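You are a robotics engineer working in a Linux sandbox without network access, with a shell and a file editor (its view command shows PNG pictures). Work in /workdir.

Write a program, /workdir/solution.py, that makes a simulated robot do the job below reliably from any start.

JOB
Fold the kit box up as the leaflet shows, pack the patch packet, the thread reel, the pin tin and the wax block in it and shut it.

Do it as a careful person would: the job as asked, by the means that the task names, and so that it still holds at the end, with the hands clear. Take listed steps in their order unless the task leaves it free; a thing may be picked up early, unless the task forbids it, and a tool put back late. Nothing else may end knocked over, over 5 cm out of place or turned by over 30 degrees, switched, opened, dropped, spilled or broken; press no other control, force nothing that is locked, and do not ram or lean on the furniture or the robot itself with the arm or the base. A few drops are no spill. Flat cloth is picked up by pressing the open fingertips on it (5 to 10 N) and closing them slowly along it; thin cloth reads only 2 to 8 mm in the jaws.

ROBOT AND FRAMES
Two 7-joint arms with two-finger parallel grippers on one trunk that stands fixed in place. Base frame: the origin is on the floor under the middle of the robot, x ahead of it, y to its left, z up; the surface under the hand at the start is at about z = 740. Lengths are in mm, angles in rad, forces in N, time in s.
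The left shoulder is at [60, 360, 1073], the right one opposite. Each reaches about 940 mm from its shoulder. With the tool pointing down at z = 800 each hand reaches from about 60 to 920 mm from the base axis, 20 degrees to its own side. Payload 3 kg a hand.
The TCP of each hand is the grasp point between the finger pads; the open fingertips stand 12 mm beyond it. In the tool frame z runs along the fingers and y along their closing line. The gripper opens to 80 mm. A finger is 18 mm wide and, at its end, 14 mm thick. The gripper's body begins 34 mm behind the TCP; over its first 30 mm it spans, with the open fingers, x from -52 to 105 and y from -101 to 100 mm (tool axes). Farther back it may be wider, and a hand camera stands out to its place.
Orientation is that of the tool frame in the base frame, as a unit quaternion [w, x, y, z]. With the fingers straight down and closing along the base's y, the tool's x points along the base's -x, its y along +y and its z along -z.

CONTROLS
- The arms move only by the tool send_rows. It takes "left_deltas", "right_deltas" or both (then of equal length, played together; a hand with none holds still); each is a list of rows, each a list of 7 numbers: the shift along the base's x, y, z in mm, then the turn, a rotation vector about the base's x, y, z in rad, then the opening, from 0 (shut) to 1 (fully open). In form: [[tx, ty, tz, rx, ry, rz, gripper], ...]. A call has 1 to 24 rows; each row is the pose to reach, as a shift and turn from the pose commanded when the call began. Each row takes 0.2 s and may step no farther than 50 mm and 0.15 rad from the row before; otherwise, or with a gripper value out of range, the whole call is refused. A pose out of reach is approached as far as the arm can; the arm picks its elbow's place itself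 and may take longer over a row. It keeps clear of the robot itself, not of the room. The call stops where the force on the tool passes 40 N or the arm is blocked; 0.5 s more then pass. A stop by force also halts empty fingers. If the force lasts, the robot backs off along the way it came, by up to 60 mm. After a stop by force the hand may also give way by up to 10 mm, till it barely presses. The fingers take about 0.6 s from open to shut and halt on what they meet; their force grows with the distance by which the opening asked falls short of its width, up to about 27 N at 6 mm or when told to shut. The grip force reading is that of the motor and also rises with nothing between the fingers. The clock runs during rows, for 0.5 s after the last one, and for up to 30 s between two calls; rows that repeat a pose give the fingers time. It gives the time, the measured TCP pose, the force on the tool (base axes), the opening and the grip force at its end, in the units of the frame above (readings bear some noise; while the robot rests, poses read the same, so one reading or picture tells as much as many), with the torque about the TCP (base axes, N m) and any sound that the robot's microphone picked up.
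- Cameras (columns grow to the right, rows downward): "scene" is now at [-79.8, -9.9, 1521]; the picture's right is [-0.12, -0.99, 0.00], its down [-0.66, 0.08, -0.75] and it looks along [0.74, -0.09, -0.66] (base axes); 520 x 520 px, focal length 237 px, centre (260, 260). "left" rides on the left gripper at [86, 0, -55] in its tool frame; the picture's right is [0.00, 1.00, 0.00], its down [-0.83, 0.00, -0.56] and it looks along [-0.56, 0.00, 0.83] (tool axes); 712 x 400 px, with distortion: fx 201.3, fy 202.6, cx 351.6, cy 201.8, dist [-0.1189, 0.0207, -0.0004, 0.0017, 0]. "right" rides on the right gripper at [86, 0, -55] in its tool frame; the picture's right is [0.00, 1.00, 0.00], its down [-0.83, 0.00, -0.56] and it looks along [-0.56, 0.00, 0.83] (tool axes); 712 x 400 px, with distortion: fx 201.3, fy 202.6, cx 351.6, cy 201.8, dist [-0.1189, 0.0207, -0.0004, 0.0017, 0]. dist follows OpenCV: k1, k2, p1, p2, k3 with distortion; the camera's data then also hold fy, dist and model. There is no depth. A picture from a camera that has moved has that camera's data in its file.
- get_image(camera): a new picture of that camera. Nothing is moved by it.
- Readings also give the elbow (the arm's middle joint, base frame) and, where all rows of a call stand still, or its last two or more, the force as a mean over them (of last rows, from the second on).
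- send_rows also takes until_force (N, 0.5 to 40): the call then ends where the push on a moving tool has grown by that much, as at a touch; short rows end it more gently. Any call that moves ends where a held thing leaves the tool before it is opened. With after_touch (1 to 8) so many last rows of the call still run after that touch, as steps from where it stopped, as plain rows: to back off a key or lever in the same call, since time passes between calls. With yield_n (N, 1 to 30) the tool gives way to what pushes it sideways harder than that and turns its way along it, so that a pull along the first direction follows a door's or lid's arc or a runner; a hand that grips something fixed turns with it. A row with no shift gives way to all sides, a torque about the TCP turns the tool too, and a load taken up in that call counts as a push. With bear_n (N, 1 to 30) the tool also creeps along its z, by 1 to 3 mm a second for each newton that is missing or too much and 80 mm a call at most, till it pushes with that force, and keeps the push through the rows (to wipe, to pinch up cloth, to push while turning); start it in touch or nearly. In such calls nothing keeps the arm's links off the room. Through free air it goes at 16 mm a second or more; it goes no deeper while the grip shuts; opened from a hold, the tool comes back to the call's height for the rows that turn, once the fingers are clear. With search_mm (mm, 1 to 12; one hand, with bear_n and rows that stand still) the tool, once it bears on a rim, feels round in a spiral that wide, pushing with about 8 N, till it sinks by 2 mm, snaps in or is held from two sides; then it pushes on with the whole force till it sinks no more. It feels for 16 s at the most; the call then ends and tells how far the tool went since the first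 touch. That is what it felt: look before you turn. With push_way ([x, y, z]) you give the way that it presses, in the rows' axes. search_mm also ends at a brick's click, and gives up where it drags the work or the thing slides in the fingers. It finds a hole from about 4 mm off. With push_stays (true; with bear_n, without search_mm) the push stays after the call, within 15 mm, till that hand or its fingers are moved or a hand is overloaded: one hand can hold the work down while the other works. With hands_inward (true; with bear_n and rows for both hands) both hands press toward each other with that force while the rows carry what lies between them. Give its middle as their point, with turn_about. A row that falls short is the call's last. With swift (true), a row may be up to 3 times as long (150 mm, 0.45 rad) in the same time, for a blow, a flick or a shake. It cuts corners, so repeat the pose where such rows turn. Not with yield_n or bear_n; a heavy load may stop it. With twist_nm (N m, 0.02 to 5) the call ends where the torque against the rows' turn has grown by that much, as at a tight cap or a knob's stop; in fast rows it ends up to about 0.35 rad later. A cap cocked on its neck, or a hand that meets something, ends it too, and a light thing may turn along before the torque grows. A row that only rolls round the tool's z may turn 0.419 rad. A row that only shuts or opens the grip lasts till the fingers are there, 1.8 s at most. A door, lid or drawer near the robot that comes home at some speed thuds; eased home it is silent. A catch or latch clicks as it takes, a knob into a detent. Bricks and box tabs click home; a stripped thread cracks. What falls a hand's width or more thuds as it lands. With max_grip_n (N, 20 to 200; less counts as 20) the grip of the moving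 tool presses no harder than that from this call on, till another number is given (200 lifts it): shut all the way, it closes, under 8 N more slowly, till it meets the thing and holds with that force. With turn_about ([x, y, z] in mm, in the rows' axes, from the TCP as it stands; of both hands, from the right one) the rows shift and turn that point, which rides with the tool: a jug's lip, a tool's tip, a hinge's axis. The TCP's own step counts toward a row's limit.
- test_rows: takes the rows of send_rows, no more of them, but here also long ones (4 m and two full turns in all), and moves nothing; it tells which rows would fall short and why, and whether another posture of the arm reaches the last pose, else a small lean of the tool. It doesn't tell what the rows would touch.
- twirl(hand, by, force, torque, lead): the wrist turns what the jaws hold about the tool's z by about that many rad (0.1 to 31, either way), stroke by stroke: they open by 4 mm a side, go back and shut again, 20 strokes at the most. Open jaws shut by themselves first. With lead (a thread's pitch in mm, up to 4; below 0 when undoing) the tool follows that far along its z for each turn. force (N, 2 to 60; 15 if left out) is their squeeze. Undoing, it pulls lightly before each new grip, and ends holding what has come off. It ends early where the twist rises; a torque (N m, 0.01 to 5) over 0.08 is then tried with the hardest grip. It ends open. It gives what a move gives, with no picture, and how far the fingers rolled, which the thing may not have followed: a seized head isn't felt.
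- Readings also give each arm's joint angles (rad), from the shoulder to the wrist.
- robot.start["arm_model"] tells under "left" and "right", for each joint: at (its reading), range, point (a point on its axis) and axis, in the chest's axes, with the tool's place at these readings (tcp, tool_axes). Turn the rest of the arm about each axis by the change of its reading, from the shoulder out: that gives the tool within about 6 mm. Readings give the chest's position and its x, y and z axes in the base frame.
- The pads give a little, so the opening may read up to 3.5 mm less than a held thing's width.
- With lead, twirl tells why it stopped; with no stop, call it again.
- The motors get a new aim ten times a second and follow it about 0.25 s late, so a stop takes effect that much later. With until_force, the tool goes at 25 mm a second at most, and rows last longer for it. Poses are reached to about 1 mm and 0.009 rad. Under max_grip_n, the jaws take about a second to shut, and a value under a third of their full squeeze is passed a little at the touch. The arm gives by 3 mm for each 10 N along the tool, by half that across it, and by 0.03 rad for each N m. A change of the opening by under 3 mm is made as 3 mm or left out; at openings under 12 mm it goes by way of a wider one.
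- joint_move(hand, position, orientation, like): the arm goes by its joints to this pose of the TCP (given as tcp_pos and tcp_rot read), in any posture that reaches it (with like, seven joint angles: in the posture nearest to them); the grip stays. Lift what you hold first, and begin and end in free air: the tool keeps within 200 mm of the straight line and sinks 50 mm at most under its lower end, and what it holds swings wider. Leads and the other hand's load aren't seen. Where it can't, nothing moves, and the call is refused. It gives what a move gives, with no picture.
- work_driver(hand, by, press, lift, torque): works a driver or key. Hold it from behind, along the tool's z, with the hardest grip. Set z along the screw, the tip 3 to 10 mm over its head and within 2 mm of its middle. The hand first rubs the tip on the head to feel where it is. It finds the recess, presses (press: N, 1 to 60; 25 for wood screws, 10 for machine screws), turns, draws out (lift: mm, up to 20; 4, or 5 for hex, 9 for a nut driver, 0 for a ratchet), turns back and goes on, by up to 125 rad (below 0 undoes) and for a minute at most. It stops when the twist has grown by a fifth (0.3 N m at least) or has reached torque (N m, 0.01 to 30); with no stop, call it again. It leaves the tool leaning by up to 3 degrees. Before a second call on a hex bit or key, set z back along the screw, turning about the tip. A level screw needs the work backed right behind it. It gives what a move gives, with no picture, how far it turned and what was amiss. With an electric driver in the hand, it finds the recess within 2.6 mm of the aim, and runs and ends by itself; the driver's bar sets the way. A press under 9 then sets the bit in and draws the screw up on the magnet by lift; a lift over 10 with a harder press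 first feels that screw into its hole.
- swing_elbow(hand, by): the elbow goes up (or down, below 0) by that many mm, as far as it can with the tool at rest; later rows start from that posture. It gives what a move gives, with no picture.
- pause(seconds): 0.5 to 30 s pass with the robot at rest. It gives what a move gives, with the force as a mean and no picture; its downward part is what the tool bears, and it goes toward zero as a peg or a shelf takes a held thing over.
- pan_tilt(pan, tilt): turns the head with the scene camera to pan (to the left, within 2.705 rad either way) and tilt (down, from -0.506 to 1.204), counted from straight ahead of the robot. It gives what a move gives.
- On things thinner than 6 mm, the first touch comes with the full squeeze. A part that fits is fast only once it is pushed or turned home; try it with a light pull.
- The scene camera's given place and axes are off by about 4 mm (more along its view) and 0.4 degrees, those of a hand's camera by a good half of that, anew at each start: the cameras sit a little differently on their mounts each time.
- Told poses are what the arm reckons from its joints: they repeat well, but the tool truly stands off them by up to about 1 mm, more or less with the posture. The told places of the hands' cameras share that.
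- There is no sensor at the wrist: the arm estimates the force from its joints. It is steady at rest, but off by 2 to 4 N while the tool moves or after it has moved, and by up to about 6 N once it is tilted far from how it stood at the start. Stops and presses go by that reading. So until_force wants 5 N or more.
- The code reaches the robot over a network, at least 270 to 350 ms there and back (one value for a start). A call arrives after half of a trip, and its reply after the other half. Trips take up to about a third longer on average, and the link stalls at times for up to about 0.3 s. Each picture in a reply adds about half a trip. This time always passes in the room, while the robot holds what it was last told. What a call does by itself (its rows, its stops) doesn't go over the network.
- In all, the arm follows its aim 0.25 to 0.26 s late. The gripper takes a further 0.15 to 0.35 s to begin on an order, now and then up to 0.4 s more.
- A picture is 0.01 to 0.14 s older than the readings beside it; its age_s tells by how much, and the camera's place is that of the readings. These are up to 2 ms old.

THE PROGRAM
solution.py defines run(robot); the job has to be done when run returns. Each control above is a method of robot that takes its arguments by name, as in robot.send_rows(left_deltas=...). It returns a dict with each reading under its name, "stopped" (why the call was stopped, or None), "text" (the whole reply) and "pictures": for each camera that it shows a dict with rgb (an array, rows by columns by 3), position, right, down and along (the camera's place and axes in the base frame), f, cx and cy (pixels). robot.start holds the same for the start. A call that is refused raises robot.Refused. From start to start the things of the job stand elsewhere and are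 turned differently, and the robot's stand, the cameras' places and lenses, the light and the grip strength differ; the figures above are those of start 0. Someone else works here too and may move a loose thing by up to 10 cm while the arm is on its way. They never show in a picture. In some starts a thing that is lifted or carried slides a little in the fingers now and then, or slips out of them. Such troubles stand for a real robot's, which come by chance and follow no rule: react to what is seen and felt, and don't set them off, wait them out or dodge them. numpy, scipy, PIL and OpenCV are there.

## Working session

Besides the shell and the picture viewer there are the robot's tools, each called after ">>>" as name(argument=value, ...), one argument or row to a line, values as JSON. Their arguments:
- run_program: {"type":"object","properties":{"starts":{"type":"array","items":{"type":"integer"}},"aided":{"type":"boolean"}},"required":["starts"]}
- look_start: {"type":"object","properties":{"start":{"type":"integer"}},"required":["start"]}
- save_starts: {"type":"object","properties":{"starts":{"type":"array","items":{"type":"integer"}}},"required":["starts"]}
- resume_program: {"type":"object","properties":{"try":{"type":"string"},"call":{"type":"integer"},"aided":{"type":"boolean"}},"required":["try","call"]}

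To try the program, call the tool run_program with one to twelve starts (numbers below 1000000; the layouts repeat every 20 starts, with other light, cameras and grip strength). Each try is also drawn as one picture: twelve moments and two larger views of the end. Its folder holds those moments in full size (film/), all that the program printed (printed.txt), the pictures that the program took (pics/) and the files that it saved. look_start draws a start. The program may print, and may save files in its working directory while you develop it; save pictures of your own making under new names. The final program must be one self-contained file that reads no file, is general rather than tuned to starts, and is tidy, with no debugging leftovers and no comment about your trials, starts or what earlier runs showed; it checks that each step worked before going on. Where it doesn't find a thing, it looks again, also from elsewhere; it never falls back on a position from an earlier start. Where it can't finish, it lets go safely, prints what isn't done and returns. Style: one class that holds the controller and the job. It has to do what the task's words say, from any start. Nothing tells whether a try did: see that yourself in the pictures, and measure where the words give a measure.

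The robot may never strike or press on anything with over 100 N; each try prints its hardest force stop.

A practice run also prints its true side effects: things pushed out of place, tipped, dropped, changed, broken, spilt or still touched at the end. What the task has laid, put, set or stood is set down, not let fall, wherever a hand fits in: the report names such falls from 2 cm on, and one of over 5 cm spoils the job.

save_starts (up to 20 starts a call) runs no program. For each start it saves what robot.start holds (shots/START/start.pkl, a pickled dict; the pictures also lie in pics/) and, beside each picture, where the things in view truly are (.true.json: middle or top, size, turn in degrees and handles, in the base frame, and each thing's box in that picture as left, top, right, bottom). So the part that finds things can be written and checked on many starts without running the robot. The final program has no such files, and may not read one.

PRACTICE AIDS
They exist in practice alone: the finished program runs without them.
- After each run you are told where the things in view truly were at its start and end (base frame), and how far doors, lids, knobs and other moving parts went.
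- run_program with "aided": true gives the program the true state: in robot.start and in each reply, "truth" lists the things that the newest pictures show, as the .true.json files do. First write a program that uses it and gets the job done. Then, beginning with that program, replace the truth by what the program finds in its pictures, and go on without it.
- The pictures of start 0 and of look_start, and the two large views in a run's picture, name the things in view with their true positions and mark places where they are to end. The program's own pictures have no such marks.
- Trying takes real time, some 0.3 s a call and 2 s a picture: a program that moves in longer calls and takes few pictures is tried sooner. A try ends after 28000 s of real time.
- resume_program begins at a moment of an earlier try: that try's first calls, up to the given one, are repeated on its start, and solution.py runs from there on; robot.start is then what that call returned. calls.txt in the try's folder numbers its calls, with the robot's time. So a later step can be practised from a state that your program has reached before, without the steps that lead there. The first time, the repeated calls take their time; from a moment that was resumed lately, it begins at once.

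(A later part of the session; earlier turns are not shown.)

```bash
cd /workdir && sed -n 900,1450p main.py
```

```text
    def parking(self, name, grip):
        """A place near by for the thing, out of the way and easy to take it from."""
        start, points = self.things[name], self.obstacles(name, self.things)
        rim = edge_points(THINGS[name]['solid'], 15)
        spots = [(x, y) for x in range(380, 781, 20) for y in range(0, 481, 20)]
        spots.sort(key=lambda spot: np.hypot(*(spot - start[:2])))
        free = [other for other in self.unpacked() if other != name and self.choose_grip(other, False, self.but(name))]
        for room, others in ((30, free), (12, free), (12, [])):
            for spot in spots:
                for yaw in start[2] + np.array([0, 30, -30, 60, -60, 90, -90]):
                    place = np.array([*spot, yaw])
                    outline = placed(rim, place)
                    cells = ((outline[:, :2] - BENCH[::2]) / 5).astype(int)
                    pose, things = self.gripping(place, grip), {**self.things, name: place}
                    if (sample(self.bare, cells[None]).min() > room and not self.in_the_way(outline, 24)
                            and np.linalg.norm(points[:, None, :2] - outline[::3, :2], axis=2).min() > room + 10
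                            and self.reaches(L, pose) and self.clearance(pose, points) > room / 2
                            and self.choose_grip(name, True, things)
                            and all(self.choose_grip(other, False, things) for other in others)):
                        return place
        raise RuntimeError(f'there is no room to put the {name} aside')

    def but(self, name):
        return {other: place for other, place in self.things.items() if other != name}

    def unpacked(self):
        return [name for name in THINGS if name not in self.things or not self.in_box(self.things[name])]

    def put_aside(self, name):
        """Move a thing to a better place; first its neighbour, if that keeps the hand from it."""
        for other in self.unpacked():
            if (other != name and not self.choose_grip(name, False)
                    and self.choose_grip(name, False, self.but(other)) and self.choose_grip(other, False)):
                self.put_aside(other)
        grip, _ = self.pick(name, upright=False)
        place = self.parking(name, grip)
        self.carry(name, grip, place)
        self.lower(place, grip)
        self.release(place, grip)

    def clear_table(self):
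        """Put aside what lies in the way of the folding."""
        for _ in range(4):
            self.survey(THINGS)
            names = [name for name, place in self.things.items()
                     if self.in_the_way(placed(edge_points(THINGS[name]['solid']), place))]
            if not names:
                return
            for name in names:
                self.put_aside(name)
        raise RuntimeError(f'the {names[0]} stays in the way')

    def pack(self, name):
        """Put a thing into its slot in the box, unless it lies in the box already."""
        self.survey([other for other in THINGS if other == name or other in self.unpacked()])
        if self.in_box(self.things[name]):
            return
        if not self.choose_grip(name, True):
            self.put_aside(name)
        grip, seat = self.pick(name, upright=True)
        x, y, last_y = THINGS[name]['slot']

        def slot(y):
            return np.array([*placed((x, y, 0), self.box)[:2], self.box[2] + 270 - grip[0]])

        def over(y, height):
            return self.gripping(slot(y), grip, height, 0)

        self.carry(name, grip, slot(-175))
        self.fly(L, [over(-175, OVER_WALL), over(min(y, 0), OVER_WALL)], 25)
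        self.check_grip(grip)
        view = self.view(L)
        slid = self.seat(view, name, grip) - seat
        held = placed(THINGS[name]['solid'], slot(min(y, 0) - slid), OVER_WALL)
        self.find_box_in({**view, 'seen': view['seen'] & (1 - self.outline(view, [held], grow=12))})
        y += slid
        self.fly(L, [over(y, OVER_WALL)], 25)
        for _ in range(3):
            height = self.lower(slot(y), grip, 2 * MID)
            if height < 12:
                break
            # It stands on a wall or on its neighbour.
            y += -5 * np.sign(y - slid) if height > 35 else -3
            self.move({L: [self.changed(self.aim[L], rise=6), over(y, 2 * MID + height + 6)]}, 4)
        self.move({L: [over(last_y + slid, 2 * MID + height + 0.5)]}, 4, until_force=8)
        self.release(slot(last_y), grip)
        self.travel(L, self.at(L, 0, 0, 150, 270, 80))
        if not (self.find_thing([self.look(L)], name, around(self.box, 130)) and self.in_box(self.things[name])):
            raise RuntimeError(f'the {name} is not seen in the box')

    # ---- Ways to fold ----

    def lift_edge(self, hand, panel, spot, azimuth):
        """Break a flat panel's crease in: bear on its cut edge with a finger's back and swing it up."""
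        out, crease, length = EDGES[panel]
        other = OTHER[hand]
        pinning = self.aim[other].copy()
        against = np.array([*(turn([0, 0, self.box[2]])[:2, :2] @ out), 0, 0, 0, 0, 0])
        corner = (0, -FINGER * out @ way(azimuth - 90), TIP[2])

        def edge(angle, bite, z=0):
            rise = length * sin(angle)
            return self.at(hand, *(out * (crease + length * cos(angle) - bite) + spot), z + rise,
                           azimuth, 0, out * min(12, 1.3 * rise), corner)

        # A first stroke leaves the edge a little up, where the finger gets a surer hold of it.
        swing = [(0, bite) for bite in np.arange(-4.5, 3.1, 1.5)] + [
            (1, 5), (2, 8), (3.5, 10), (6, 12), (9, 12), (13, 12), (18, 12), (24, 12), (30, 12), (36, 11),
            (42, 10), (48, 8), (54, 6)]
        self.travel(hand, edge(0, -12, 90), edge(0, -12, 14))
        for stroke in (swing[:-4], swing):
            self.move({hand: [edge(0, -8, 6)]}, 10)
            self.move({hand: [edge(0, -6, z) for z in (3, 1.5, 0.5, -0.5, -1.5)]})
            skim = np.clip(self.measured(hand)[2] - TIP[2] - TABLE, -1, 1) + SKIM
            self.move({hand: [edge(0, -6, skim)] * 2})
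            shares = [max(0, bite - 3) / 2 for _, bite in stroke]
            self.move({hand: [edge(angle, bite - share, skim) for (angle, bite), share in zip(stroke, shares)],
                       other: [pinning + against * share for share in shares]}, turn_step=8.4)
            top = stroke[-1][0]
            self.move({hand: [edge(top, 0), edge(top, -5), edge(0, -10, length * sin(top))], other: [pinning]}, 12)
        self.travel(hand, self.at(hand, *(out * (crease + length + 25) + spot), 130, azimuth))
        self.check(hand, panel, 28, (0, 60), (LIFTED, 60))

    def push_over(self, hand, panel, spot, azimuth, top, seconds=0, lean=(0, 0), face=FINGER):
        """Fold a raised panel far past upright, since it springs back by nearly half."""
        out, crease, length = EDGES[panel]
        radius = length - 8.5

        def finger(distance, z, share=0):
            return self.at(hand, *(out * (crease + distance + face) + spot), z, azimuth, 0, np.multiply(lean, share))

        def pushing(angle, off=0):
            share = np.clip(angle / 60 - 1, 0, 1)
            if angle <= 90:
                return finger(length * cos(angle) + MID * sin(angle) + off,
                              max(5, MID + length * sin(angle) - 9.5), share)
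            return finger(radius * cos(angle) + MID * sin(angle), MID + radius * sin(angle) - MID * cos(angle), share)

        first = np.clip(self.fold[panel] - 14, 15, 75)
        self.travel(hand, self.changed(pushing(first, 12), 90), self.changed(pushing(first, 12), rise=9))
        slow = 12 if top > 150 else 3
        self.move({hand: [pushing(first, 7)] + [pushing(angle) for angle in np.arange(top - 18, first, -7)[::-1]]
                   + [pushing(angle) for angle in np.linspace(top - 16, top, slow)]}, 8)
        if seconds:
            self.robot.pause(seconds=seconds)
        self.move({hand: [pushing(angle) for angle in np.arange(top, 90, -10)]
                   + [finger(25, radius), finger(45, radius), finger(45, 90)]}, 14)
        self.travel(hand, finger(45, 130))

    def slide_box(self, hand, x, y, azimuth, station, play):
        """Slide the box to a station by an upright panel that the hand has pinched."""
        start, first = self.box, self.aim[hand][3]
        poses = []
        for share in np.linspace(0, 1, 12):
            place = between(start, station, share)
            poses.append(self.at(hand, x, y, 23, azimuth, place=place))
            poses[-1][3] = first + place[2] - start[2]
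        self.move({hand: poses}, 15, 4)
        self.box = np.array(station, float)
        self.set_jaws(hand, play)
        self.gripped[hand] = None
        self.rise(hand, 130)
        self.look(hand)
        if np.abs(self.box - station)[:2].max() > 30 or abs(wrap(self.box[2] - station[2])) > 8:
            raise RuntimeError('the box has not come along')

    def swing_ear(self, side, end, top):
        """Fold a side's ear at the front (-1) or back (1) end with the flank of the left fingers."""
        s = SIGN[side]
        flip = 90 - 90 * s + 90 * (end + 1)

        def flank(angle, z=17, off=0):
            along, outward = np.array([-s * sin(angle), end * cos(angle)]), np.array([s * cos(angle), end * sin(angle)])
            held = np.clip(angle, -25, 140)
            half = 9 * cos(angle - held) + FINGER * abs(sin(angle - held))
            pose = self.at(L, *((s * 88, end * EAR_Y) + 44 * along + (MID + half + off) * outward), z,
                           flip + s * end * 60)
            pose[3] += s * end * (held - 60)
            return pose

        first = np.clip(self.fold[f'{side} {"front" if end < 0 else "back"} ear'], -45, 60)
        self.travel(L, flank(first, HOVER, 20))
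        self.move({L: [flank(first, off=20)]}, 25)
        self.move({L: [flank(first, off=6)] + [flank(angle) for angle in np.arange(top, first, -7)[::-1]]}, 7)
        self.move({L: [flank(angle) for angle in np.linspace(top, 78, 11)] + [flank(78, off=10), flank(78, 85, 10)]}, 25)

    def nudge_side(self, side):
        """Push a side back upright; folding its ear has drawn it out."""
        s = SIGN[side]

        def beside(gap, z):
            return self.at(L, s * (88 + FINGER + gap), -50, z, 90 - 180 * s)

        self.fly(L, [beside(25, 85), beside(25, 36), beside(10, 36)], 25)
        self.move({L: [beside(-2.5, 36)] * 2}, 2)
        self.move({L: [beside(15, 36), beside(15, HOVER)]}, 25)

    def lock_tabs(self, x):
        """Bring the inner wall's tabs over their slots with the left jaws and press them home with the palm."""
        def astride(y, z, opening):
            return self.at(L, x, y, z, 0, opening)

        def press(opening, *depths):
            self.set_jaws(L, opening)
            for depth in depths:
                z = self.measured(L)[2] - TIP[2] - TABLE - depth
                self.move({L: [astride(-EAR_Y - depth / 4, z, opening)] * 2}, 2, until_force=40)
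            self.move({L: [astride(-EAR_Y, 13, opening)]}, 4)

        self.clicks = 0
        self.move({L: [astride(y, 13, opening) for y, opening in np.linspace((-71, 28), (-EAR_Y, 8), 8)]})
        self.set_jaws(L, 0, max_grip_n=200)
        press(14, 10, 14)
        # Shut jaws would hold the wall fast by friction; set to about its thickness, they only guide it.
        for play in (-0.1, -0.3, 0.2, -0.5, 0, -0.7, -0.3, 0.2):
            if self.clicks < 2:
                press(FRONT_THICKNESS + play, 12, 14, 15.5)
                press(14, 10, 14)
        self.set_jaws(L, 40)
        self.travel(L, astride(-60, 150, 80))
        if not self.clicks:
            raise RuntimeError('the tabs have not clicked in')

    def lid_pose(self, wall, lid, bite=1, distance=38):
        """The right hand behind the lid at these two angles, its tip so far from the lid's crease."""
        crease, length = (FLOOR_Y, MID) + WALL * way(wall), LID + MID
        lean = np.clip(172 - wall - lid, -3, 45)
        if wall + lid + lean < 90:
            y, z = crease + (length - bite) * way(wall + lid) - (length - distance) * way(90 - lean)
        else:
            y, z = crease + distance * way(wall + lid) + (MID - bite) * way(wall + lid - 90)
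        return self.at(R, 0, y, z, 90, 0, (0, lean), TIP_CORNER)

    def press_front(self):
        """Hold the tray down by its front wall, with the left hand leaning out of the lid's way."""
        self.travel(R, self.at(R, 0, 400, 200, 90, 0, (0, 20)))
        self.travel(L, self.at(L, 0, -40 - self.fold['lid'], 200, 270, 80))
        self.look(L)
        self.pin(L, 0, -81, 270, 0, (0, -43), z=55, force=14)

    def lid_path(self):
        """The right hand's poses from behind the leaning lid to where it holds the back wall upright."""
        walls = np.arange(90, np.clip(self.fold['back wall'] - 15, 15, 70) - 1, -5)[::-1]
        if self.fold['lid']:
            return [self.lid_pose(wall, self.fold['lid']) for wall in walls]
        return [self.lid_pose(wall, 0, 0, 130 - 2 * max(0, wall - 70)) for wall in walls]

    def stand_lid(self):
        self.travel(R, self.at(R, 0, 330, 170, 90, 0, (0, 30)), self.at(R, 0, 330, 60, 90, 0, (0, 45), TIP_CORNER))
        self.move({R: self.lid_path()}, 20)
        self.move({R: [self.lid_pose(90, self.fold['lid'] + 2)]}, 10)

    # ---- The steps ----

    def turn_box(self):
        """Raise the right side and slide the box by it to where both arms reach it."""
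        right_works = (self.box[2] % 360 > 172 and self.reaches(L, self.at(L, -20, -105, 3, 180))
                       and self.reaches(R, self.at(R, 165, 55, 0, 90)))
        hand, end = (R, 1) if right_works else (L, -1)
        if self.fold['right side'] < LIFTED:
            self.set_up(hand, (165, 45 * end, 90 * end), -25, -45 * end, 180)
            self.lift_edge(hand, 'right side', (0, 45 * end), 90 * end)
        self.set_up(hand, (165, 55 * end, 90 * end), -20, -105 * end, 180, 80)
        self.push_over(hand, 'right side', (0, 55 * end), 90 * end, 100)
        self.check(hand, 'right side', 49, (0, 90), (30, 90))

        def astride(share, z=22):
            return self.at(hand, SIDE_X + 16 * share, 55 * end, z, 90 * end, 80 * share)

        self.fly(hand, [astride(1, 90), astride(1)], 25)
        self.gripped[hand] = 'right side'
        self.move({hand: [astride(share) for share in np.linspace(1, 0, 8)]})
        if not 0.5 < self.set_jaws(hand, 0) < 6:
            raise RuntimeError('the right side is not in the fingers')
        self.rest(OTHER[hand])
        self.slide_box(hand, SIDE_X, 55 * end, 90 * end, FRONT_STATION, 80)
        self.rest(hand)

    def fold_side(self, side):
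        panel, s = side + ' side', SIGN[side]
        if self.fold[panel] < LIFTED:
            self.set_up(L, (165 * s, -45, 270), -25 * s, 45, 0)
            self.lift_edge(L, panel, (0, -45), 270)
        self.set_up(L, (145 * s, -55, 270), 0, 105, 0, 80)
        again = self.fold[panel] > 70
        self.push_over(L, panel, (0, -55), 270, 170 if again else 164, 25 if again else 15, (0, -6))
        self.fold.update({side + ' front ear': -36, side + ' back ear': -36})
        self.check(L, panel, 93, (30, 120), (88, 104))

    def fold_ear(self, side, end):
        panel = f'{side} {"front" if end < 0 else "back"} ear'
        if end < 0:
            self.set_up(L, (60 * SIGN[side], -90, 270), 0, 165, 0, 80)
        else:
            self.set_up(L, (60 * SIGN[side], 40, 270), 0, 305, 90, 80, (0, 8))
        self.swing_ear(side, end, (162 if end < 0 else 165) + (6 if self.fold[panel] > 60 else 0))
        if end < 0:
            self.nudge_side(side)
        self.travel(L, self.at(L, 40 * SIGN[side], -40 if end < 0 else 90, 130, 270))
        self.fold[side + ' side'] = 90
        self.check(L, panel, 88, (-50, 120), (80, 100))

    def fold_front(self):
        """Raise the front wall and roll its top and inner wall over the ears till the tabs click in."""
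        x = 18
        self.set_up(L, (x, -220, 0), -55, 95, 180, 80)
        if self.fold['inner wall'] < LIFTED:
            self.lift_edge(L, 'inner wall', (x, 0), 0)

        def rolling(wall, roll):
            total = wall + roll
            top = (-FLOOR_Y, MID) + WALL * way(180 - wall) + 6.7 * way(180 - wall - 0.55 * roll)
            reach = 48.2 if total <= 90 else 38.2 if total <= 180 else np.interp(total, (180, 240), (24.2, 41))
            y, z = top + reach * way(180 - total) + MID * way(270 - total)
            y, z = y - (FINGER if total <= 180 else 0), max(5, z - 10) if total <= 90 else z
            opening = 42 if total < 180 else y + 86.1
            return self.at(L, x, y - opening / 2, z, 0, opening)

        def astride(y, z, opening):
            return self.at(L, x, y, z, 0, opening)

        def righting(wall, opening, lean, rise=0):
            y, z = (-FLOOR_Y, MID + rise) + 40 * way(180 - wall) + 4.5 * way(270 - wall)
            return self.at(L, x, y, z, 0, opening, (0, -lean), (0, opening / 2, TIP[2]))

        stages = [(0, 10), (0, 30), (10, 45), (40, 50), (65, 52), (85, 55), (91, 70), (91, 89), (90, 110),
                  (90, 130), (90, 150)]
        if self.fold['front wall'] < 30:
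            self.travel(L, astride(-235, 90, 42), astride(-235, 14, 42))
            self.move({L: [astride(-230, 5, 42), rolling(*stages[0])]}, 4)
        else:
            # A wall that has sprung back is stood up with the outer finger first.
            stages = stages[8:]
            self.travel(L, righting(25, 80, 28, 90), righting(25, 80, 28))
            self.move({L: [righting(wall, 80, 28) for wall in range(30, 94, 7)]
                       + [righting(93, opening, 28) for opening in (70, 60, 50, 42, 42)]}, 5)
            self.move({L: [rolling(*stages[0])]}, 3, 3)
        self.fold.update({'front wall': 52, 'wall top': 25, 'inner wall': 77})
        for a, b in zip(stages, stages[1:]):
            self.move({L: [rolling(*angles) for angles in np.linspace(a, b, 5)[1:]]}, 5)
        self.rise(R)
        self.lock_tabs(x)
        self.fold.update({'wall top': 87, 'inner wall': 93, 'left front ear': 90, 'right front ear': 90})
        self.check(L, 'front wall', 90, (0, 110), (82, 98))

    def draw_box_on(self):
        """Slide the box by its front wall to where both arms reach its lid."""
        self.rest(R)
        self.travel(L, self.at(L, 0, -EAR_Y, 130, 0, 40))
        self.look(L)
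        self.fly(L, [self.at(L, 0, -EAR_Y, z, 0, 40) for z in (80, 22)], 20)
        self.gripped[L] = 'front wall'
        if not 5 < self.set_jaws(L, 0) < 14:
            raise RuntimeError('the front wall is not in the fingers')
        self.slide_box(L, 0, -EAR_Y, 0, BACK_STATION, 40)

    def fold_wing(self, side):
        panel, s = side + ' lid wing', SIGN[side]
        if self.fold[panel] < LIFTED:
            self.set_up(L, (151 * s, 200, 270), -30 * s, 288, 90 + 90 * s, 0, (-12 if s > 0 else 4, 0))
            self.lift_edge(L, panel, (0, 200), 270)
        self.set_up(L, (140 * s, 202, 270), 0, 308, 90, 80, (0, 10))
        self.push_over(L, panel, (0, 202), 270, 176, 12 if self.fold[panel] > 70 else 3, (0, -10))
        self.check(L, panel, 96, (20, 130), (88, 115))

    def fold_flap(self):
        """Crease the flap to short of square, so that it will spring against the inner wall and hold."""
        pin = (20, 165, 270, 0, (0, -15))
        if self.fold['lid flap'] < LIFTED:
            self.set_up(R, (-30, 355, 180), *pin)
            self.lift_edge(R, 'lid flap', (-30, 0), 180)
        self.set_up(R, (0, 350, 90), *pin)
        top = 142 + (2 * (72 - self.fold['lid flap']) if self.fold['lid flap'] > 55 else 0)
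        self.push_over(R, 'lid flap', (0, 0), 90, top, 0, (0, 10), face=9)
        self.stand_by(L, self.aim[L])
        self.travel(R, self.at(R, 40, 250, 130, 180, 80))
        self.check(R, 'lid flap', 72, (20, 110), (60, 100))

    def fold_back_wall(self):
        """Raise the lid by its left wing, then stand the back wall upright; it stays leaning back."""
        def on_wing(angle, opening=0, off=0):
            y, z = (FLOOR_Y, MID) + 140 * way(angle) + 21 * way(angle + 90) + off * way(angle + 52)
            return self.at(R, -LID_X, y, z, 90, opening, (0, 38 - angle))

        self.rise(L)
        self.press_front()
        if self.fold['back wall'] < 15:
            self.fly(R, [on_wing(0, 30, 110), on_wing(0, 30, 40)])
            self.move({R: [on_wing(0, 30)]}, 10)
            self.gripped[R] = 'left lid wing'
            if not 0.5 < self.set_jaws(R, 0) < 6:
                raise RuntimeError('the wing is not in the fingers')
            self.move({R: [on_wing(angle) for angle in np.linspace(3, 60, 16)]}, 12)
            self.move({R: [on_wing(angle) for angle in np.linspace(55, 28, 6)]}, 20)
            self.set_jaws(R, 30)
            self.gripped[R] = None
            self.move({R: [on_wing(28, 30, 90)]}, 20)
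            self.fold['back wall'] = 27
        self.stand_lid()
        self.robot.pause(seconds=10)
        self.move({R: self.lid_path()[::-1] + [self.at(R, 0, 330, 60, 90, 0, (0, 45), TIP_CORNER)]}, 20)
        self.travel(R, self.at(R, 0, 400, 200, 90, 0, (0, 20)))
        self.travel(L, self.at(L, -110, 40, 170, 270))
        self.check(L, 'back wall', 50, (0, 90), (30, 90))

    def shut(self):
        """Swing the lid down, tuck its flap in behind the inner wall and press it home."""
        def tucking(y, z):
            return self.at(L, 0, y, max(z, 66), 270, 0, (0, -28), TIP_CORNER)

        def on_flap(lid, flap, off=0):
            crease = (FLOOR_Y, MID + WALL) + LID * way(90 + lid)
            return tucking(*(crease + 29 * way(90 + lid + flap) + (MID + off) * way(lid + flap)))

        self.press_front()
        self.stand_lid()
        lids = np.linspace(self.fold['lid'] + 5, 56, 11)
        self.fold.update({'back wall': 52, 'lid': 42})      # how it springs back if it is let go
        self.move({R: [self.lid_pose(90, lid) for lid in lids]}, 4)
        self.pins[L] = False
        self.move({L: [self.at(L, 0, y, 62, 270, 0, (0, -43)) for y in (-84, -135)] + [on_flap(56, 50, 25)]}, 6)
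        self.move({L: [on_flap(56, flap) for flap in range(50, 116, 5)]}, 4)
        angles = np.linspace((56, 115), (79, 108), 18)
        self.move({L: [on_flap(lid, flap) for lid, flap in angles],
                   R: [self.lid_pose(90, lid, 1.5) for lid, _ in angles]}, 8)
        if np.linalg.norm(self.force(L)) > 14:
            raise RuntimeError('the flap is caught on the front wall')
        self.move({R: [self.lid_pose(90, 80, 2.5)]})
        self.move({L: [tucking(-80, 70), tucking(-110, 77), tucking(-140, 110)]}, 5)
        self.move({R: [self.lid_pose(90, lid, bite) for lid, bite in ((85, 3), (90, 3), (92, 5))]}, 1.5)
        self.robot.pause(seconds=10)
        self.move({R: [self.lid_pose(90, 92, bite) for bite in (-3, -20)]}, 2)
        self.rest(R)
        self.robot.pause(seconds=5)
        self.travel(L, self.at(L, 0, -90, 200, 270, 80))
        view = self.view(L)
        if sum(self.find_thing([view], name, around(self.box, 130)) for name in THINGS) > 1:
            raise RuntimeError('the lid has sprung open')
        self.fold.update({'back wall': 89, 'lid flap': 87})
        self.travel(L, self.at(L, -20, -30, 150, 180, 80), self.at(L, -20, -30, 100, 180, 80))
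        self.check(L, 'lid', 92, (0, 96), (86, 100))

    # ---- The job ----

    def let_go(self):
        """Set down or release what the hands hold, and lift them clear."""
        for hand in (L, R):
            if self.gripped[hand] in THINGS and self.reply[hand + '_width'] > 20:
                self.move({hand: [self.changed(self.aim[hand], PAD_HEIGHT - 6)]}, 4, until_force=8)
            if self.gripped[hand] or 4 < self.reply[hand + '_width'] < 45:
                self.set_jaws(hand, min(80, self.reply[hand + '_width'] + (8 if self.gripped[hand] in THINGS else 30)))
                self.gripped[hand] = None
            self.move({hand: [self.changed(self.aim[hand], rise=20)]}, 4, until_force=25)
            self.pins[hand] = False
            self.rise(hand, 130)
        for hand in (L, R):
            if self.reply[hand + '_joint angles'][5] < 0:       # the wrist has flipped over
                self.rest(OTHER[hand])
                self.set_elbow_out(hand, self.resting(hand))

    def attempt(self, step, *arguments, tries=3):
        for _ in range(tries):
            try:
                step(*arguments)
                return True
            except (RuntimeError, self.robot.Refused) as trouble:
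                print(f'{step.__name__} {" ".join(map(str, arguments))}: {trouble}')
                try:
                    self.let_go()
                except (RuntimeError, self.robot.Refused) as trouble:
                    print(f'letting go: {trouble}')
        return False

    def steps(self):
        return [
            ('find the box', self.find_box),
            ('set up the right camera', self.calibrate, R),
            ('set up the left camera', self.calibrate, L),
            ('clear the table', self.clear_table),
            ('turn the box', self.turn_box),
            *((f'fold the {side} side', self.fold_side, side) for side in (L, R)),
            *((f'fold the {side} front ear', self.fold_ear, side, -1) for side in (L, R)),
            ('fold the front wall', self.fold_front),
            ('draw the box on', self.draw_box_on),
            *((f'fold the {side} back ear', self.fold_ear, side, 1) for side in (R, L)),
            *((f'fold the {side} wing', self.fold_wing, side) for side in (L, R)),
            ('fold the flap', self.fold_flap),
            ('fold the back wall', self.fold_back_wall),
            *((f'pack the {name}', self.pack, name) for name in THINGS),
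            ('shut the lid', self.shut)]

    def run(self):
        steps = self.steps()
        while steps and self.attempt(*steps[0][1:]):
            steps.pop(0)
        for hand in (R, L):
            self.attempt(self.rest, hand, tries=2)
        print('Not done: ' + ', '.join(step[0] for step in steps) if steps else 'The box is packed and shut.')


def run(robot):
    KitBoxJob(robot).run()
```

```bash
cd /workdir && cat dev.py mk.py; cat S; cat G
```

```text
# ---- development only ----
import pickle, base64, zlib, time, inspect, traceback
np.set_printoptions(precision=1, suppress=True, linewidth=250)
STATE, OPT = '@STATE@', '@OPT@'
LOG, MOV = open('log.txt', 'w'), open('moves.txt', 'w')


def log(*a, to=(LOG, MOV)):
    for f in to:
        f.write(' '.join(' '.join(map(str, a)).replace('[ ', '[').replace('. ', ' ').replace('.]', ']').split()) + '\n'); f.flush()


def print(*a):
    log('!!', *a)


def short(n):
    return ''.join(w[0] for w in n.split()).upper()


class Spy:
    def __init__(s, robot):
        s.robot, s.start, s.Refused, s.T, s.t, s.last = robot, robot.start, robot.Refused, {}, robot.start['t'], []
        s.note(robot.start)

    def note(s, r):
        s.t = r.get('t', s.t)
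        s.last = r.get('truth', s.last)
        s.T.update({t['name']: t for t in s.last})

    def __getattr__(s, name):
        def call(**k):
            r = getattr(s.robot, name)(**k)
            s.note(r)
            return r
        return call


class Dev(KitBoxJob):
    pics, states, sends, tag = [], [], [], ''

    def true(s, n):
        t = s.robot.T.get(n)
        return None if t is None else np.array([*t['centre'][:2], t['yaw']])

    def folds(s):
        return ' '.join(f"{short(t['name'][8:])}{t['now']:.0f}" for t in s.robot.last if t['name'].startswith('kit box ') and abs(t.get('now', 0)) > 2)

    def err(s, p, n, sym=360):
        t = s.true(n)
        if t is None or p is None:
            return None
        e = p - t
        e[2] = (e[2] + sym / 2) % sym - sym / 2
        return e

    def where(s):
        return '<'.join(f'{f.function}:{f.lineno}' for f in [f for f in inspect.stack(0)[2:9] if f.function not in ('move', 'fly', 'travel', 'rise', 'attempt', 'run', 'look', 'view', 'picture', 'set_jaws')][:2])

    def send(s, rows, options):
        super().send(rows, options)
        r, o = s.reply, []
        box = s.true('kit box') if s.robot.last else s.box
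        box = np.zeros(3) if box is None else box
        B = turn([0, 0, -box[2]])
        for h in (L, R):
            if h in rows or s.pins[h]:
                m = s.measured(h)
                o.append(f"{h[0]}{local(m[:3] + tool_axes(m) @ TIP, box)} e{(B @ (m - s.aim[h])[:3])} F{(B @ s.force(h)).round()} w{r[h + '_width']}")
                if h in rows and (np.abs(m - s.aim[h])[:3].max() > 12 or np.abs(m - s.aim[h])[3:6].max() > 4) and not r['stopped']:
                    log('  off', s.where(), h, (m - s.aim[h])[:6], to=[LOG])
        s.sends.append(dict(tag=s.tag, where=s.where(), t=r['t'], hands=list(rows), q={h: r[h + '_joint angles'] for h in (L, R)}, aim={h: s.aim[h].copy() for h in (L, R)},
                            m={h: s.measured(h) for h in (L, R)}, stop=r['stopped'], now={t['name']: t.get('now') for t in s.robot.last}))
        log(f"{r['t']:.1f}", s.where(), *o, r['stopped'] or '', r.get('heard') or '', '|', box, s.folds(), to=[MOV])
        if r['stopped'] or r.get('heard'):
            log('  ', f"{r['t']:.1f}", s.where(), (r['stopped'] or '')[:60], r.get('heard') or '', to=[LOG])

    def stand_by(s, hand, pose):
        t = s.robot.t
        super().stand_by(hand, pose)
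        log('  stand_by', hand, f'{s.robot.t - t:.1f}s elbow {s.elbow_out(hand):.0f}', np.array(s.reply[hand + '_joint angles']), (s.measured(hand) - s.aim[hand])[:6], s.reply['stopped'] or '', to=[MOV])

    def pin(s, hand, *a, **k):
        super().pin(hand, *a, **k)
        log(f'  elb {s.elbow_out(L):.0f}/{s.elbow_out(R):.0f}', to=[MOV])

    def state(s):
        return pickle.dumps({k: v for k, v in s.__dict__.items() if k not in ('robot', 'reply', 'bare', 'clutter')})

    def picture(s, camera):
        p = super().picture(camera)
        s.pics.append(dict(cam=camera, tag=s.tag, where=s.where(), position=p['position'], state=s.state(), T=dict(s.robot.T), seen=[t['name'] for t in s.robot.last],
                           reply={k: v for k, v in s.reply.items() if k not in ('pictures', 'text', 'truth')}))
        return p

    def fit(s, *a, **k):
        r = super().fit(*a, **k)
        s.share = r[1]
        return r

    def fit_box(s, view, place, *a):
        ok = super().fit_box(view, place, *a)
        e = s.err(s.box, 'kit box')
        bad = not ok or (e is not None and (np.abs(e[:2]).max() > 3 or abs(e[2]) > 1.5))
        log(f'  p{len(s.pics) - 1} box', e if e is not None else s.box, f'{s.share:.2f}', '' if ok else 'NOFIT', to=(LOG, MOV) if bad else [MOV])
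        if OPT.get('trust') and e is not None and s.mount[L].any() and (not ok or np.abs(e).max() > 3):
            s.box, ok = s.true('kit box'), True
        return ok

    def angle(s, view, panel, *a):
        seen, t = super().angle(view, panel, *a), s.robot.T.get('kit box ' + panel, {}).get('now')
        if panel == 'inner wall' and t is not None:
            t = round(t + s.robot.T['kit box wall top']['now'], 1)
        log(f'  p{len(s.pics) - 1} {short(panel)} {seen:.0f}/{t}')
        if OPT.get('trust') and t is not None:
            seen = s.fold[panel] = t
        return seen

    def fit_thing(s, view, name, place, *a):
        r = super().fit_thing(view, name, place, *a)
        log(f'  p{len(s.pics) - 1} {name} fit', s.err(r[0], name, THINGS[name]['symmetry']), f'{r[1]:.2f}', to=[MOV])
        return r

    def find_thing(s, views, name, *a):
        ok = super().find_thing(views, name, *a)
        e = s.err(s.things.get(name), name, THINGS[name]['symmetry'])
        bad = not ok or (e is not None and (np.abs(e[:2]).max() > 3 or (abs(e[2]) > 6 and name[0] == 'p')))
        log(f'  p{len(s.pics) - 1} {name}', s.things.get(name), e, '' if ok else 'NOT SEEN', to=(LOG, MOV) if bad else [MOV])
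        return ok

    def seat(s, view, name, grip):
        r, t, m = super().seat(view, name, grip), s.robot.T.get(name), s.measured(L)
        log(f'  p{len(s.pics) - 1} seat {r:.1f} {s.share:.2f}', '' if t is None else (np.array(t['centre']) - m[:3]) @ tool_axes(m), '' if t is None else t['tilt'])
        return r

    def attempt(s, step, *a, **k):
        s.tag = step.__name__ + ' ' + ' '.join(map(str, a))
        s.states.append(dict(tag=s.tag, t=s.robot.t, index=s.index, state=s.state(), more=dict(bare=s.bare, clutter=s.clutter)))
        pickle.dump(s.states, open('states.pkl', 'wb'))
        if s.index == OPT.get('stop'):
            raise SystemExit
        log(f'#{s.index} t={s.robot.t:.0f} {s.tag}')
        ok = super().attempt(step, *a, **{**k, **OPT.get('attempt', {})})
        s.index += 1
        if step.__name__ == 'calibrate':
            log('   mount', s.mount[a[0]], s.err(s.box, 'kit box'), f'{s.share:.2f}')
        elif step.__name__ == 'pack' and s.robot.last:
            log('  ', *[f"{n[:3]}{local((*t['centre'][:2], t['centre'][2]), s.true('kit box'))} y{wrap(t['yaw'] - s.true('kit box')[2]):.0f} t{t['tilt']}" for n, t in s.robot.T.items() if n in THINGS and s.in_box(t['centre'])])
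        elif step.__name__ != 'rest':
            log('  ', s.true('kit box') if s.robot.last else s.box, s.folds())
        pickle.dump(s.pics, open('pics.pkl', 'wb'))
        return ok

    index = 0

    def steps(s):
        return super().steps()[s.index:]


def run(robot):
    job = Dev(Spy(robot))
    if STATE:
        job.__dict__.update(pickle.loads(zlib.decompress(base64.b64decode(STATE))))
    try:
        exec(OPT.get('code', 'job.run()'), {**globals(), 'job': job, 'self': job})
    except SystemExit:
        pass
    except Exception:
        LOG.write(''.join(traceback.format_exc().splitlines(True)[-9:]))
    pickle.dump(job.pics, open('pics.pkl', 'wb'))
    pickle.dump(job.sends, open('sends.pkl', 'wb'))
    LOG.flush()
"""mk.py [trust] [stop=N] [tries=N] [from=RUN:INDEX] [code=FILE] -> solution.py (dev build)"""
import sys,glob,pickle,base64,zlib
opt={}; state=''
for a in sys.argv[1:]:
    k,_,v=a.partition('=')
    if k=='trust': opt[k]=1
    elif k=='stop': opt[k]=int(v)
    elif k=='tries': opt['attempt']={'tries':int(v)}
    elif k=='code': opt[k]=open(v).read()
    elif k=='from':
        run,i=v.split(':'); d=glob.glob(f'runs/{run}*')[0]; S=[s for s in pickle.load(open(d+'/states.pkl','rb')) if s['index']==int(i)][0]
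        st={**pickle.loads(S['state']),**S['more'],'index':int(i)}; state=base64.b64encode(zlib.compress(pickle.dumps(st))).decode()
        call=[l.split() for l in open(d+'/calls.txt')]; c=min(call,key=lambda l:abs(float(l[1])-S['t']))
        print('resume',d[5:],'call',c,S['tag'],S['t'])
m=open('main.py').read(); m=m[:m.index('def run(robot)')]
open('solution.py','w').write(m+open('dev.py').read().replace("'@STATE@'",repr(state)).replace("'@OPT@'",repr(opt)))
#!/bin/bash
# S run : troubles of all starts of a run
for d in /workdir/runs/${1}_*; do echo -n "$(basename $d): "; python3 - $d <<'P'
import sys,re
step='';o=[]
for l in open(sys.argv[1]+'/log.txt'):
    l=l.strip()
    if l.startswith('#'): step=l.split()[0]; continue
    m=re.match(r'p\d+ [A-Z]+ (-?\d+)/(-?[\d.]+)',l)
    if m and abs(float(m[1])-float(m[2]))<5: continue
    if m or l.startswith('!!') or 'NOFIT' in l or 'NOT SEEN' in l and step!='#21' or 'limit' in l or 'blocked' in l or 'Error' in l or ' box [' in l or 'thud' in l:
        o.append(step+' '+l[:110])
print(' ; '.join(o))
P
done
#!/bin/bash
# G [run] : log ; G run from to : moves between patterns
d=$(ls -d /workdir/runs/${1}* | tail -1)
if [ -z "$2" ]; then cut -c1-200 $d/log.txt | sed 's/<<module>:1//; s/ (the readings are from after the stop)//; s/; the commanded pose is now the measured one//' | awk '{printf "%s%s", (/^#|^!!|Trace|File|Error/ ? "\n" : " ; "), $0}'; echo
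else sed -n "/$2/,/${3:-zzzz}/p" $d/moves.txt | sed 's/<<module>:1//; s/ (the readings are from after the stop)//; s/; the commanded pose is now the measured one//; s/\[ /[/g; s/ \]/]/g' | python3 -c "
import sys,re
last={}; lb=None
for l in sys.stdin:
    l=l.rstrip()
    if ' | ' in l or l.endswith('|'):
        a,b=l.rsplit('|',1); m=re.match(r' *(\[.*?\])(.*)',b); box,rest=(m[1],m[2]) if m else ('',b); o=[]
        if box!=lb: o.append(box); lb=box
        for k,v in re.findall(r'([A-Z]+)(-?\d+)',rest):
            if k not in last or abs(last[k]-int(v))>1: o.append(k+v); last[k]=int(v)
        a=re.sub(r'(?<=\d)\.\d(?=[ \]])','',a) if '${R:-}' else a
        a=re.sub(r'<\w+:\d+','',a)
        l=a+'| '+' '.join(o)
    print(l[:220])
"; fi
```

```bash
cd /workdir && cat ts.py; cat fake.py; ls runs | tail -12; R=1 ./G 062_start11 '#17' '#18' 2>/dev/null | head -70
```

```text
import sys,glob,numpy as np,pv
from main import *
def seat(j,view,name,az,looks,spread):
    pose=j.measured(L); pad=pose[:3]+tool_axes(pose)@PAD
    def model(v):
        place=(*(pad[:2]+v[0]*way(pose[3])),pose[3]-az)
        return [(view,c,[placed(s,place,pad[2]-TABLE-PAD_HEIGHT+v[1]) for s in ss]) for c,ss in looks]
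    return j.fit(model,(0,0),spread,24)
res={}
for d in sorted(glob.glob('runs/062_*')):
    for i,p in enumerate(pv.load(d[5:])):
        if p['tag'].startswith('pack') and p['where'].split('<')[0].split(':')[0] in('pick','pack'):
            j,c=pv.job(p); name=j.gripped[L]
            if not name: continue
            v=j.view(L); m=j.measured(L); t=(np.array(p['T'][name]['centre'])-m[:3])@tool_axes(m); looks=list(THINGS[name]['looks'].items()); az=THINGS[name]['grips'][0][0]
            for k,(lk,sp) in enumerate([(looks,(12,5)),(looks[:1],(12,5)),(looks,(12,1)),(looks[:1],(12,1))]):
                r,sh=seat(j,v,name,az,lk,sp); res.setdefault((name[:3],p['where'][:4],k),[]).append((r[0]-t[0],sh))
for k,v in sorted(res.items()):
    if k[0] in('pat','thr') or k[2] in(0,2): print(*k,' '.join(f'{a:.1f}' for a,b in v),'|',np.round(sorted(b for a,b in v)[:2],2))
"""offline dry run of main.py: reach and clearances"""
import sys,numpy as np,pickle,kin,inspect
from scipy.spatial.transform import Rotation as Rot
from main import *
from col import truth
np.set_printoptions(precision=0,suppress=True,linewidth=200)
W=pickle.load(open('world.pkl','rb'))
class Fake:
    class Refused(Exception): pass
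    def __init__(s,start):
        d=pickle.load(open(f'shots/{start}/start.pkl','rb')); s.q={h:np.array(d[h+'_joint angles']) for h in(L,R)}; s.g={L:80,R:80}
        s.f={L:0,R:0}; s.p={h:d[h+'_tcp_pos'] for h in s.q}; s.r={h:d[h+'_tcp_rot'] for h in s.q}; s.t=0; s.calls=0; s.start=s.reply()
    def reply(s):
        r={'stopped':None,'heard':'click, click'}
        for h in s.q: r.update({h+'_tcp_pos':s.p[h],h+'_tcp_rot':s.r[h],h+'_width':s.g[h],h+'_contact_force':[0,0,s.f[h]]})
        return r
    def pause(s,seconds): s.t+=seconds; return s.reply()
class J(KitBoxJob):
    def setup(s,start):
        s.T=truth(start); s.W=W[start]; s.rep={}; s.tp=lambda n:np.array([*s.T[n]['centre'][:2],s.T[n]['yaw']]); s.tag=''
    def send(s,rows,options):
        rb=s.robot; n=len(next(iter(rows.values()))); rb.t+=.2*n+.9; rb.calls+=1
        fr=[f for f in inspect.stack(0)[1:8] if f.function not in('move','fly','travel','rise','attempt','run','<module>','one')]
        key=(s.tag,' '.join(f'{f.function}:{f.lineno}' for f in fr[:2])); w=s.rep.setdefault(key,[99,99,0,9,9,99,99])
        pass
        for i in range(n):
            for h in rows:
                v=rows[h][i]; rb.q[h],e,m=kin.ik(h,rb.q[h],v[:3],tool_axes(v)); rb.g[h]=v[6]
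                w[2]=max(w[2],e); w[3]=min(w[3],m); w[4]=min(w[4],rb.q[h][5])
                if s.gripped[h] and v[6]<1: rb.g[h]={'front wall':9}.get(s.gripped[h],s.grip[1] if s.gripped[h] in THINGS else 2.7)
            if i%2==0 or i==n-1:
                a=kin.spheres(L,rb.q[L],rb.g[L]); b=kin.spheres(R,rb.q[R],rb.g[R])
                w[0]=min(w[0],kin.gap(np.vstack(a[:2]),np.vstack(b[:2]))); w[1]=min(w[1],kin.gap(a[2],np.vstack(b)),kin.gap(b[2],np.vstack(a)))
                al=np.vstack([a[0],a[2],b[0],b[2]]); P=local(al[:,:3],s.W['leaflet']); 
                d=np.maximum.reduce([-P[:,0]*cos(27)+P[:,2]*sin(27),np.abs(P[:,1])-212,P[:,2]-265,P[:,0]-193])-al[:,3]; w[5]=min(w[5],d.min())
                if s.things:
                    tp=np.vstack([edge_points(placed(THINGS[t]['solid'],p)) for t,p in s.things.items() if t not in (s.gripped[L],s.target)]+[s.clutter])
                    for h in rows: w[6]=min(w[6],s.clearance(np.r_[rows[h][i][:6],rb.g[h]],tp))
        for h in rows:
            v=rows[h][-1]; x=Rot.from_matrix(tool_axes(v)).as_quat(); rb.p[h]=v[:3].copy(); rb.r[h]=[x[3],*x[:3]]; rb.f[h]=0
            if s.pins[h]: rb.f[h]=20
        s.reply=rb.reply(); s.aim.update({h:p[-1].copy() for h,p in rows.items()})
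    target=None; grip=(0,0)
    def choose_grip(s,*a,**k):
        g=super().choose_grip(*a,**k)
        if g and inspect.stack(0)[1].function=='pick': s.grip=g; s.target=a[0]
        return g
    def view(s,c): s.robot.t+=.6; s.robot.calls+=1; return {'seen':1}
    def look(s,c): s.view(c)
    def check(s,c,panel,expected,scan,good): s.view(c); s.fold[panel]=expected
    def find_box(s):
        for h in(L,R): s.rest(h)
        s.box=s.tp('kit box')
    def fit(s,model,values,*a): return np.array(values),1
    def find_leaflet(s,v): s.leaflet=s.W['leaflet']
    def map_table(s,v): s.bare=s.W['bare']; s.clutter=s.W['clutter']
    now=None
    def release(s,place,grip):
        n=s.gripped[L]; super().release(place,grip); s.now[n]=s.things[n].copy()
        if not s.in_box(place): s.note+=f' {n} {s.tp(n)}->{s.now[n]} grip{grip}'
    def seat(s,*a): return 0
    def find_box_in(s,v): pass
    def outline(s,*a,**k): return 0
    def stand_by(s,hand,pose):
        pose,side=s.aside(hand,pose),np.sign(SHOULDER[hand][1]); s.travel(hand,pose)
        x,y,_=pose[:3]-SHOULDER[hand]; like=np.array([*ELBOW_OUT,side*np.radians(pose[3]-s.wrist_middle(hand,pose))]); like[0]-=side*np.arctan2(y,x)
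        for _ in range(5): like=kin.ik(hand,like,pose[:3],tool_axes(pose))[0]
        s.robot.q[hand]=like
    def elbow_out(s,h): return 50
    def find_thing(s,v,name,area):
        if s.now is None: s.now={n:s.tp(n) for n in THINGS}
        s.things[name]=s.now[name].copy(); return True
    def fit_thing(s,v,name,place,height=0): return place,1
    def attempt(s,step,*a,tries=3):
        s.tag=step.__name__+' '+' '.join(map(str,a)); s.target=None; return super().attempt(step,*a,tries=1)
def one(start):
    rb=Fake(start); j=J(rb); j.setup(start); j.note=''; j.run(); o=[f'== {start} t={rb.t:.0f} calls={rb.calls} {j.note}']
    for (tag,where),w in j.rep.items():
        b=[f'{n} {v:.2g}' for n,v,bad in zip(('hands','arms','ikerr','lim','q6','leaf','things'),w,(w[0]<12,w[1]<-3,w[2]>1,w[3]<.08,w[4]<.05,w[5]<10,w[6]<4)) if bad]
        if b: o.append(f'   {tag} [{where}] '+', '.join(b))
    return '\n'.join(o)
if __name__=='__main__':
    import multiprocessing as mp
    S=[int(a) for a in sys.argv[1:]] or range(20)
    for o in mp.Pool(4).imap(one,S): print(o)
060_start17
061_start17
062_start0
062_start1
062_start11
062_start16
062_start2
062_start4
062_start5
062_start6
062_start7
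062_start9
#17 t=976 pack patch packet
980 rest:345 r[40 475 240] e[0 -0 0] F[-1 -1 -1] w79 | [474 47 -178] LLW90 LS89 LBE91 LFE90 WT89 BW42 LF70 IW90 FW89
984 survey:749 l[-1 -122 289] e[-0 0 -0] F[2 1 -1] w0 | RFE90 RS89
p64 box [-0.1 1.9 0.2] 0.89
987 survey:749 l[-170 -117 290] e[-0 0 0] F[1 0 -1] w0 | RLW101
p65 patch packet fit [0.8 0.4 0.6] 0.81
p65 patch packet fit [0.9 0.4 0.5] 0.78
p65 patch packet fit [0.8 0.5 0.7] 0.81
p65 patch packet [818.8 261.5 141.7] [0.8 0.5 0.7]
p65 thread reel fit [0.5 0.2 1.2] 0.94
p65 thread reel fit [0.5 0.2 1.2] 0.94
p65 thread reel fit [0.5 0.2 1.2] 0.94
p65 thread reel [658.5 316.2 11.2] [0.5 0.2 1.2]
p65 pin tin fit [-1 0.9 -0] 1.00
p65 pin tin fit [-1 0.9 -1.5] 1.00
p65 pin tin fit [-0.9 0.8 1.6] 1.00
p65 pin tin [731 123.9 31] [-1 0.9 -0]
p65 wax block fit [-0.7 0.8 -5.1] 1.00
p65 wax block fit [-0.7 0.9 -17.4] 1.00
p65 wax block fit [-0.6 0.5 7.1] 1.00
p65 wax block [701.3 197.8 2.9] [-0.7 0.8 -5.1]
991 pick:825 l[-352 -202 92] e[-0 -0 0] F[1 -0 -1] w64 | 
p66 patch packet fit [0.4 0.6 0.3] 0.60
p66 patch packet fit [0.5 0.7 -0.9] 0.47
p66 patch packet fit [1.2 1.5 14.2] 0.23
p66 patch packet [818.4 261.6 141.3] [0.4 0.6 0.3]
994 pick:833 l[-351 -202 35] e[0 0 0] F[3 1 -0] w64 | 
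p67 patch packet fit [0.5 0.3 0.4] 0.62
996 pick:840 l[-351 -201 6] e[0 0 0] F[2 0 1] w64 | 
998 pick:844 l[-351 -202 6] e[0 0 0] F[2 0 1] w45 | 
999 pick:844 l[-351 -202 6] e[0 0 0] F[2 0 1] w45 | 
p68 seat -1.4 0.67 [0.1 -0.6 8.8] 0
1001 pick:847 l[-351 -202 40] e[0 -0 0] F[1 0 -2] w45 | 
1005 carry:876 l[-31 -177 40] e[0 -0 0] F[2 -0 -0] w45 | RBE91
1008 pack:961 l[-33 -61 76] e[-0 -0 0] F[2 1 -0] w45 | [474 -12 -179]
p69 seat -4.5 0.16 [40.9 -0.1 35.6] 32
p69 box [-0.1 60.9 1.2] 0.26 NOFIT
1010 pack:968 l[-31 -59 77] e[-0 0 0] F[1 -0 1] w45 | [474 -70 179]
1011 lower:858 l[-30 -60 77] e[0 0 66] F[1 1 0] w45 stopped in row 2 (left hand): the force on the tool changed by as much as was asked; the commanded pose now lies on the row's line, as far along as the tool got | [474 
1013 pack:975 l[-31 -66 82] e[-0 -0 -0] F[3 1 0] w45 | 
1015 lower:858 l[-31 -66 72] e[-0 0 62] F[2 0 0] w45 stopped in row 5 (left hand): the force on the tool changed by as much as was asked; the commanded pose now lies on the row's line, as far along as the tool got | 
1017 pack:975 l[-30 -61 79] e[0 0 0] F[2 1 -1] w45 | 
1018 lower:858 l[-30 -61 75] e[0 -0 65] F[2 -1 -0] w45 stopped in row 3 (left hand): the force on the tool changed by as much as was asked; the commanded pose now lies on the row's line, as far along as the tool got | 
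1020 pack:975 l[-30 -66 81] e[0 -0 -0] F[2 0 -0] w45 | 
1021 pack:976 l[-31 -58 77] e[-0 -0 0] F[3 0 3] w45 | [474 -72 179]
1022 release:864 l[-31 -58 77] e[-0 -0 2] F[3 -0 6] w45 | 
1024 release:865 l[-31 -58 77] e[-0 -0 2] F[2 1 0] w51 | 
1026 release:867 l[-30 -58 129] e[0 -0 0] F[2 1 -1] w51 | 
1028 pack:978 l[0 -60 149] e[-0 -0 -0] F[0 -1 -2] w79 | 
p70 box [0 60 2] 0.22 NOFIT
p70 patch packet fit [11.8 -4.8 12] 0.21
p70 patch packet fit [10.4 -1.8 -10.8] 0.17
p70 patch packet fit [8.4 -4.5 24.4] 0.12
p70 patch packet [506.1 -17.4 91] [2.1 -50.4 2] NOT SEEN
!! pack patch packet: the patch packet is not seen in the box
1030 let_go:1341 l[0 -60 170] e[-0 -0 0] F[2 -1 -1] w79 | 
1032 let_go:1341 r[18 358 260] e[0 0 0] F[-1 0 -1] w79 | 
1033 rest:345 r[17 358 239] e[0 0 -0] F[-1 -3 -0] w79 | 
1037 survey:749 l[8 -241 290] e[-0 0 0] F[2 1 -1] w0 | 
p71 box [-0 1.9 0.6] 0.77
1039 survey:749 l[-162 -244 290] e[-0 0 0] F[2 1 0] w0 | BW39
p72 patch packet fit [11.8 -10.6 10.6] 0.44
p72 patch packet fit [12.2 -10.6 10] 0.44
p72 patch packet fit [12.8 -10.7 12.2] 0.36
p72 patch packet [515.8 22.4 99.6] [11.8 -10.6 10.6]
p72 thread reel fit [0.3 -0.4 -9.7] 0.97
p72 thread reel fit [0.3 -0.4 -9.7] 0.97
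p72 thread reel fit [0.3 -0.4 -9.7] 0.97
p72 thread reel [658.3 315.6 0.3] [0.3 -0.4 -9.7]
p72 pin tin fit [0.1 0.5 0.5] 1.00
```

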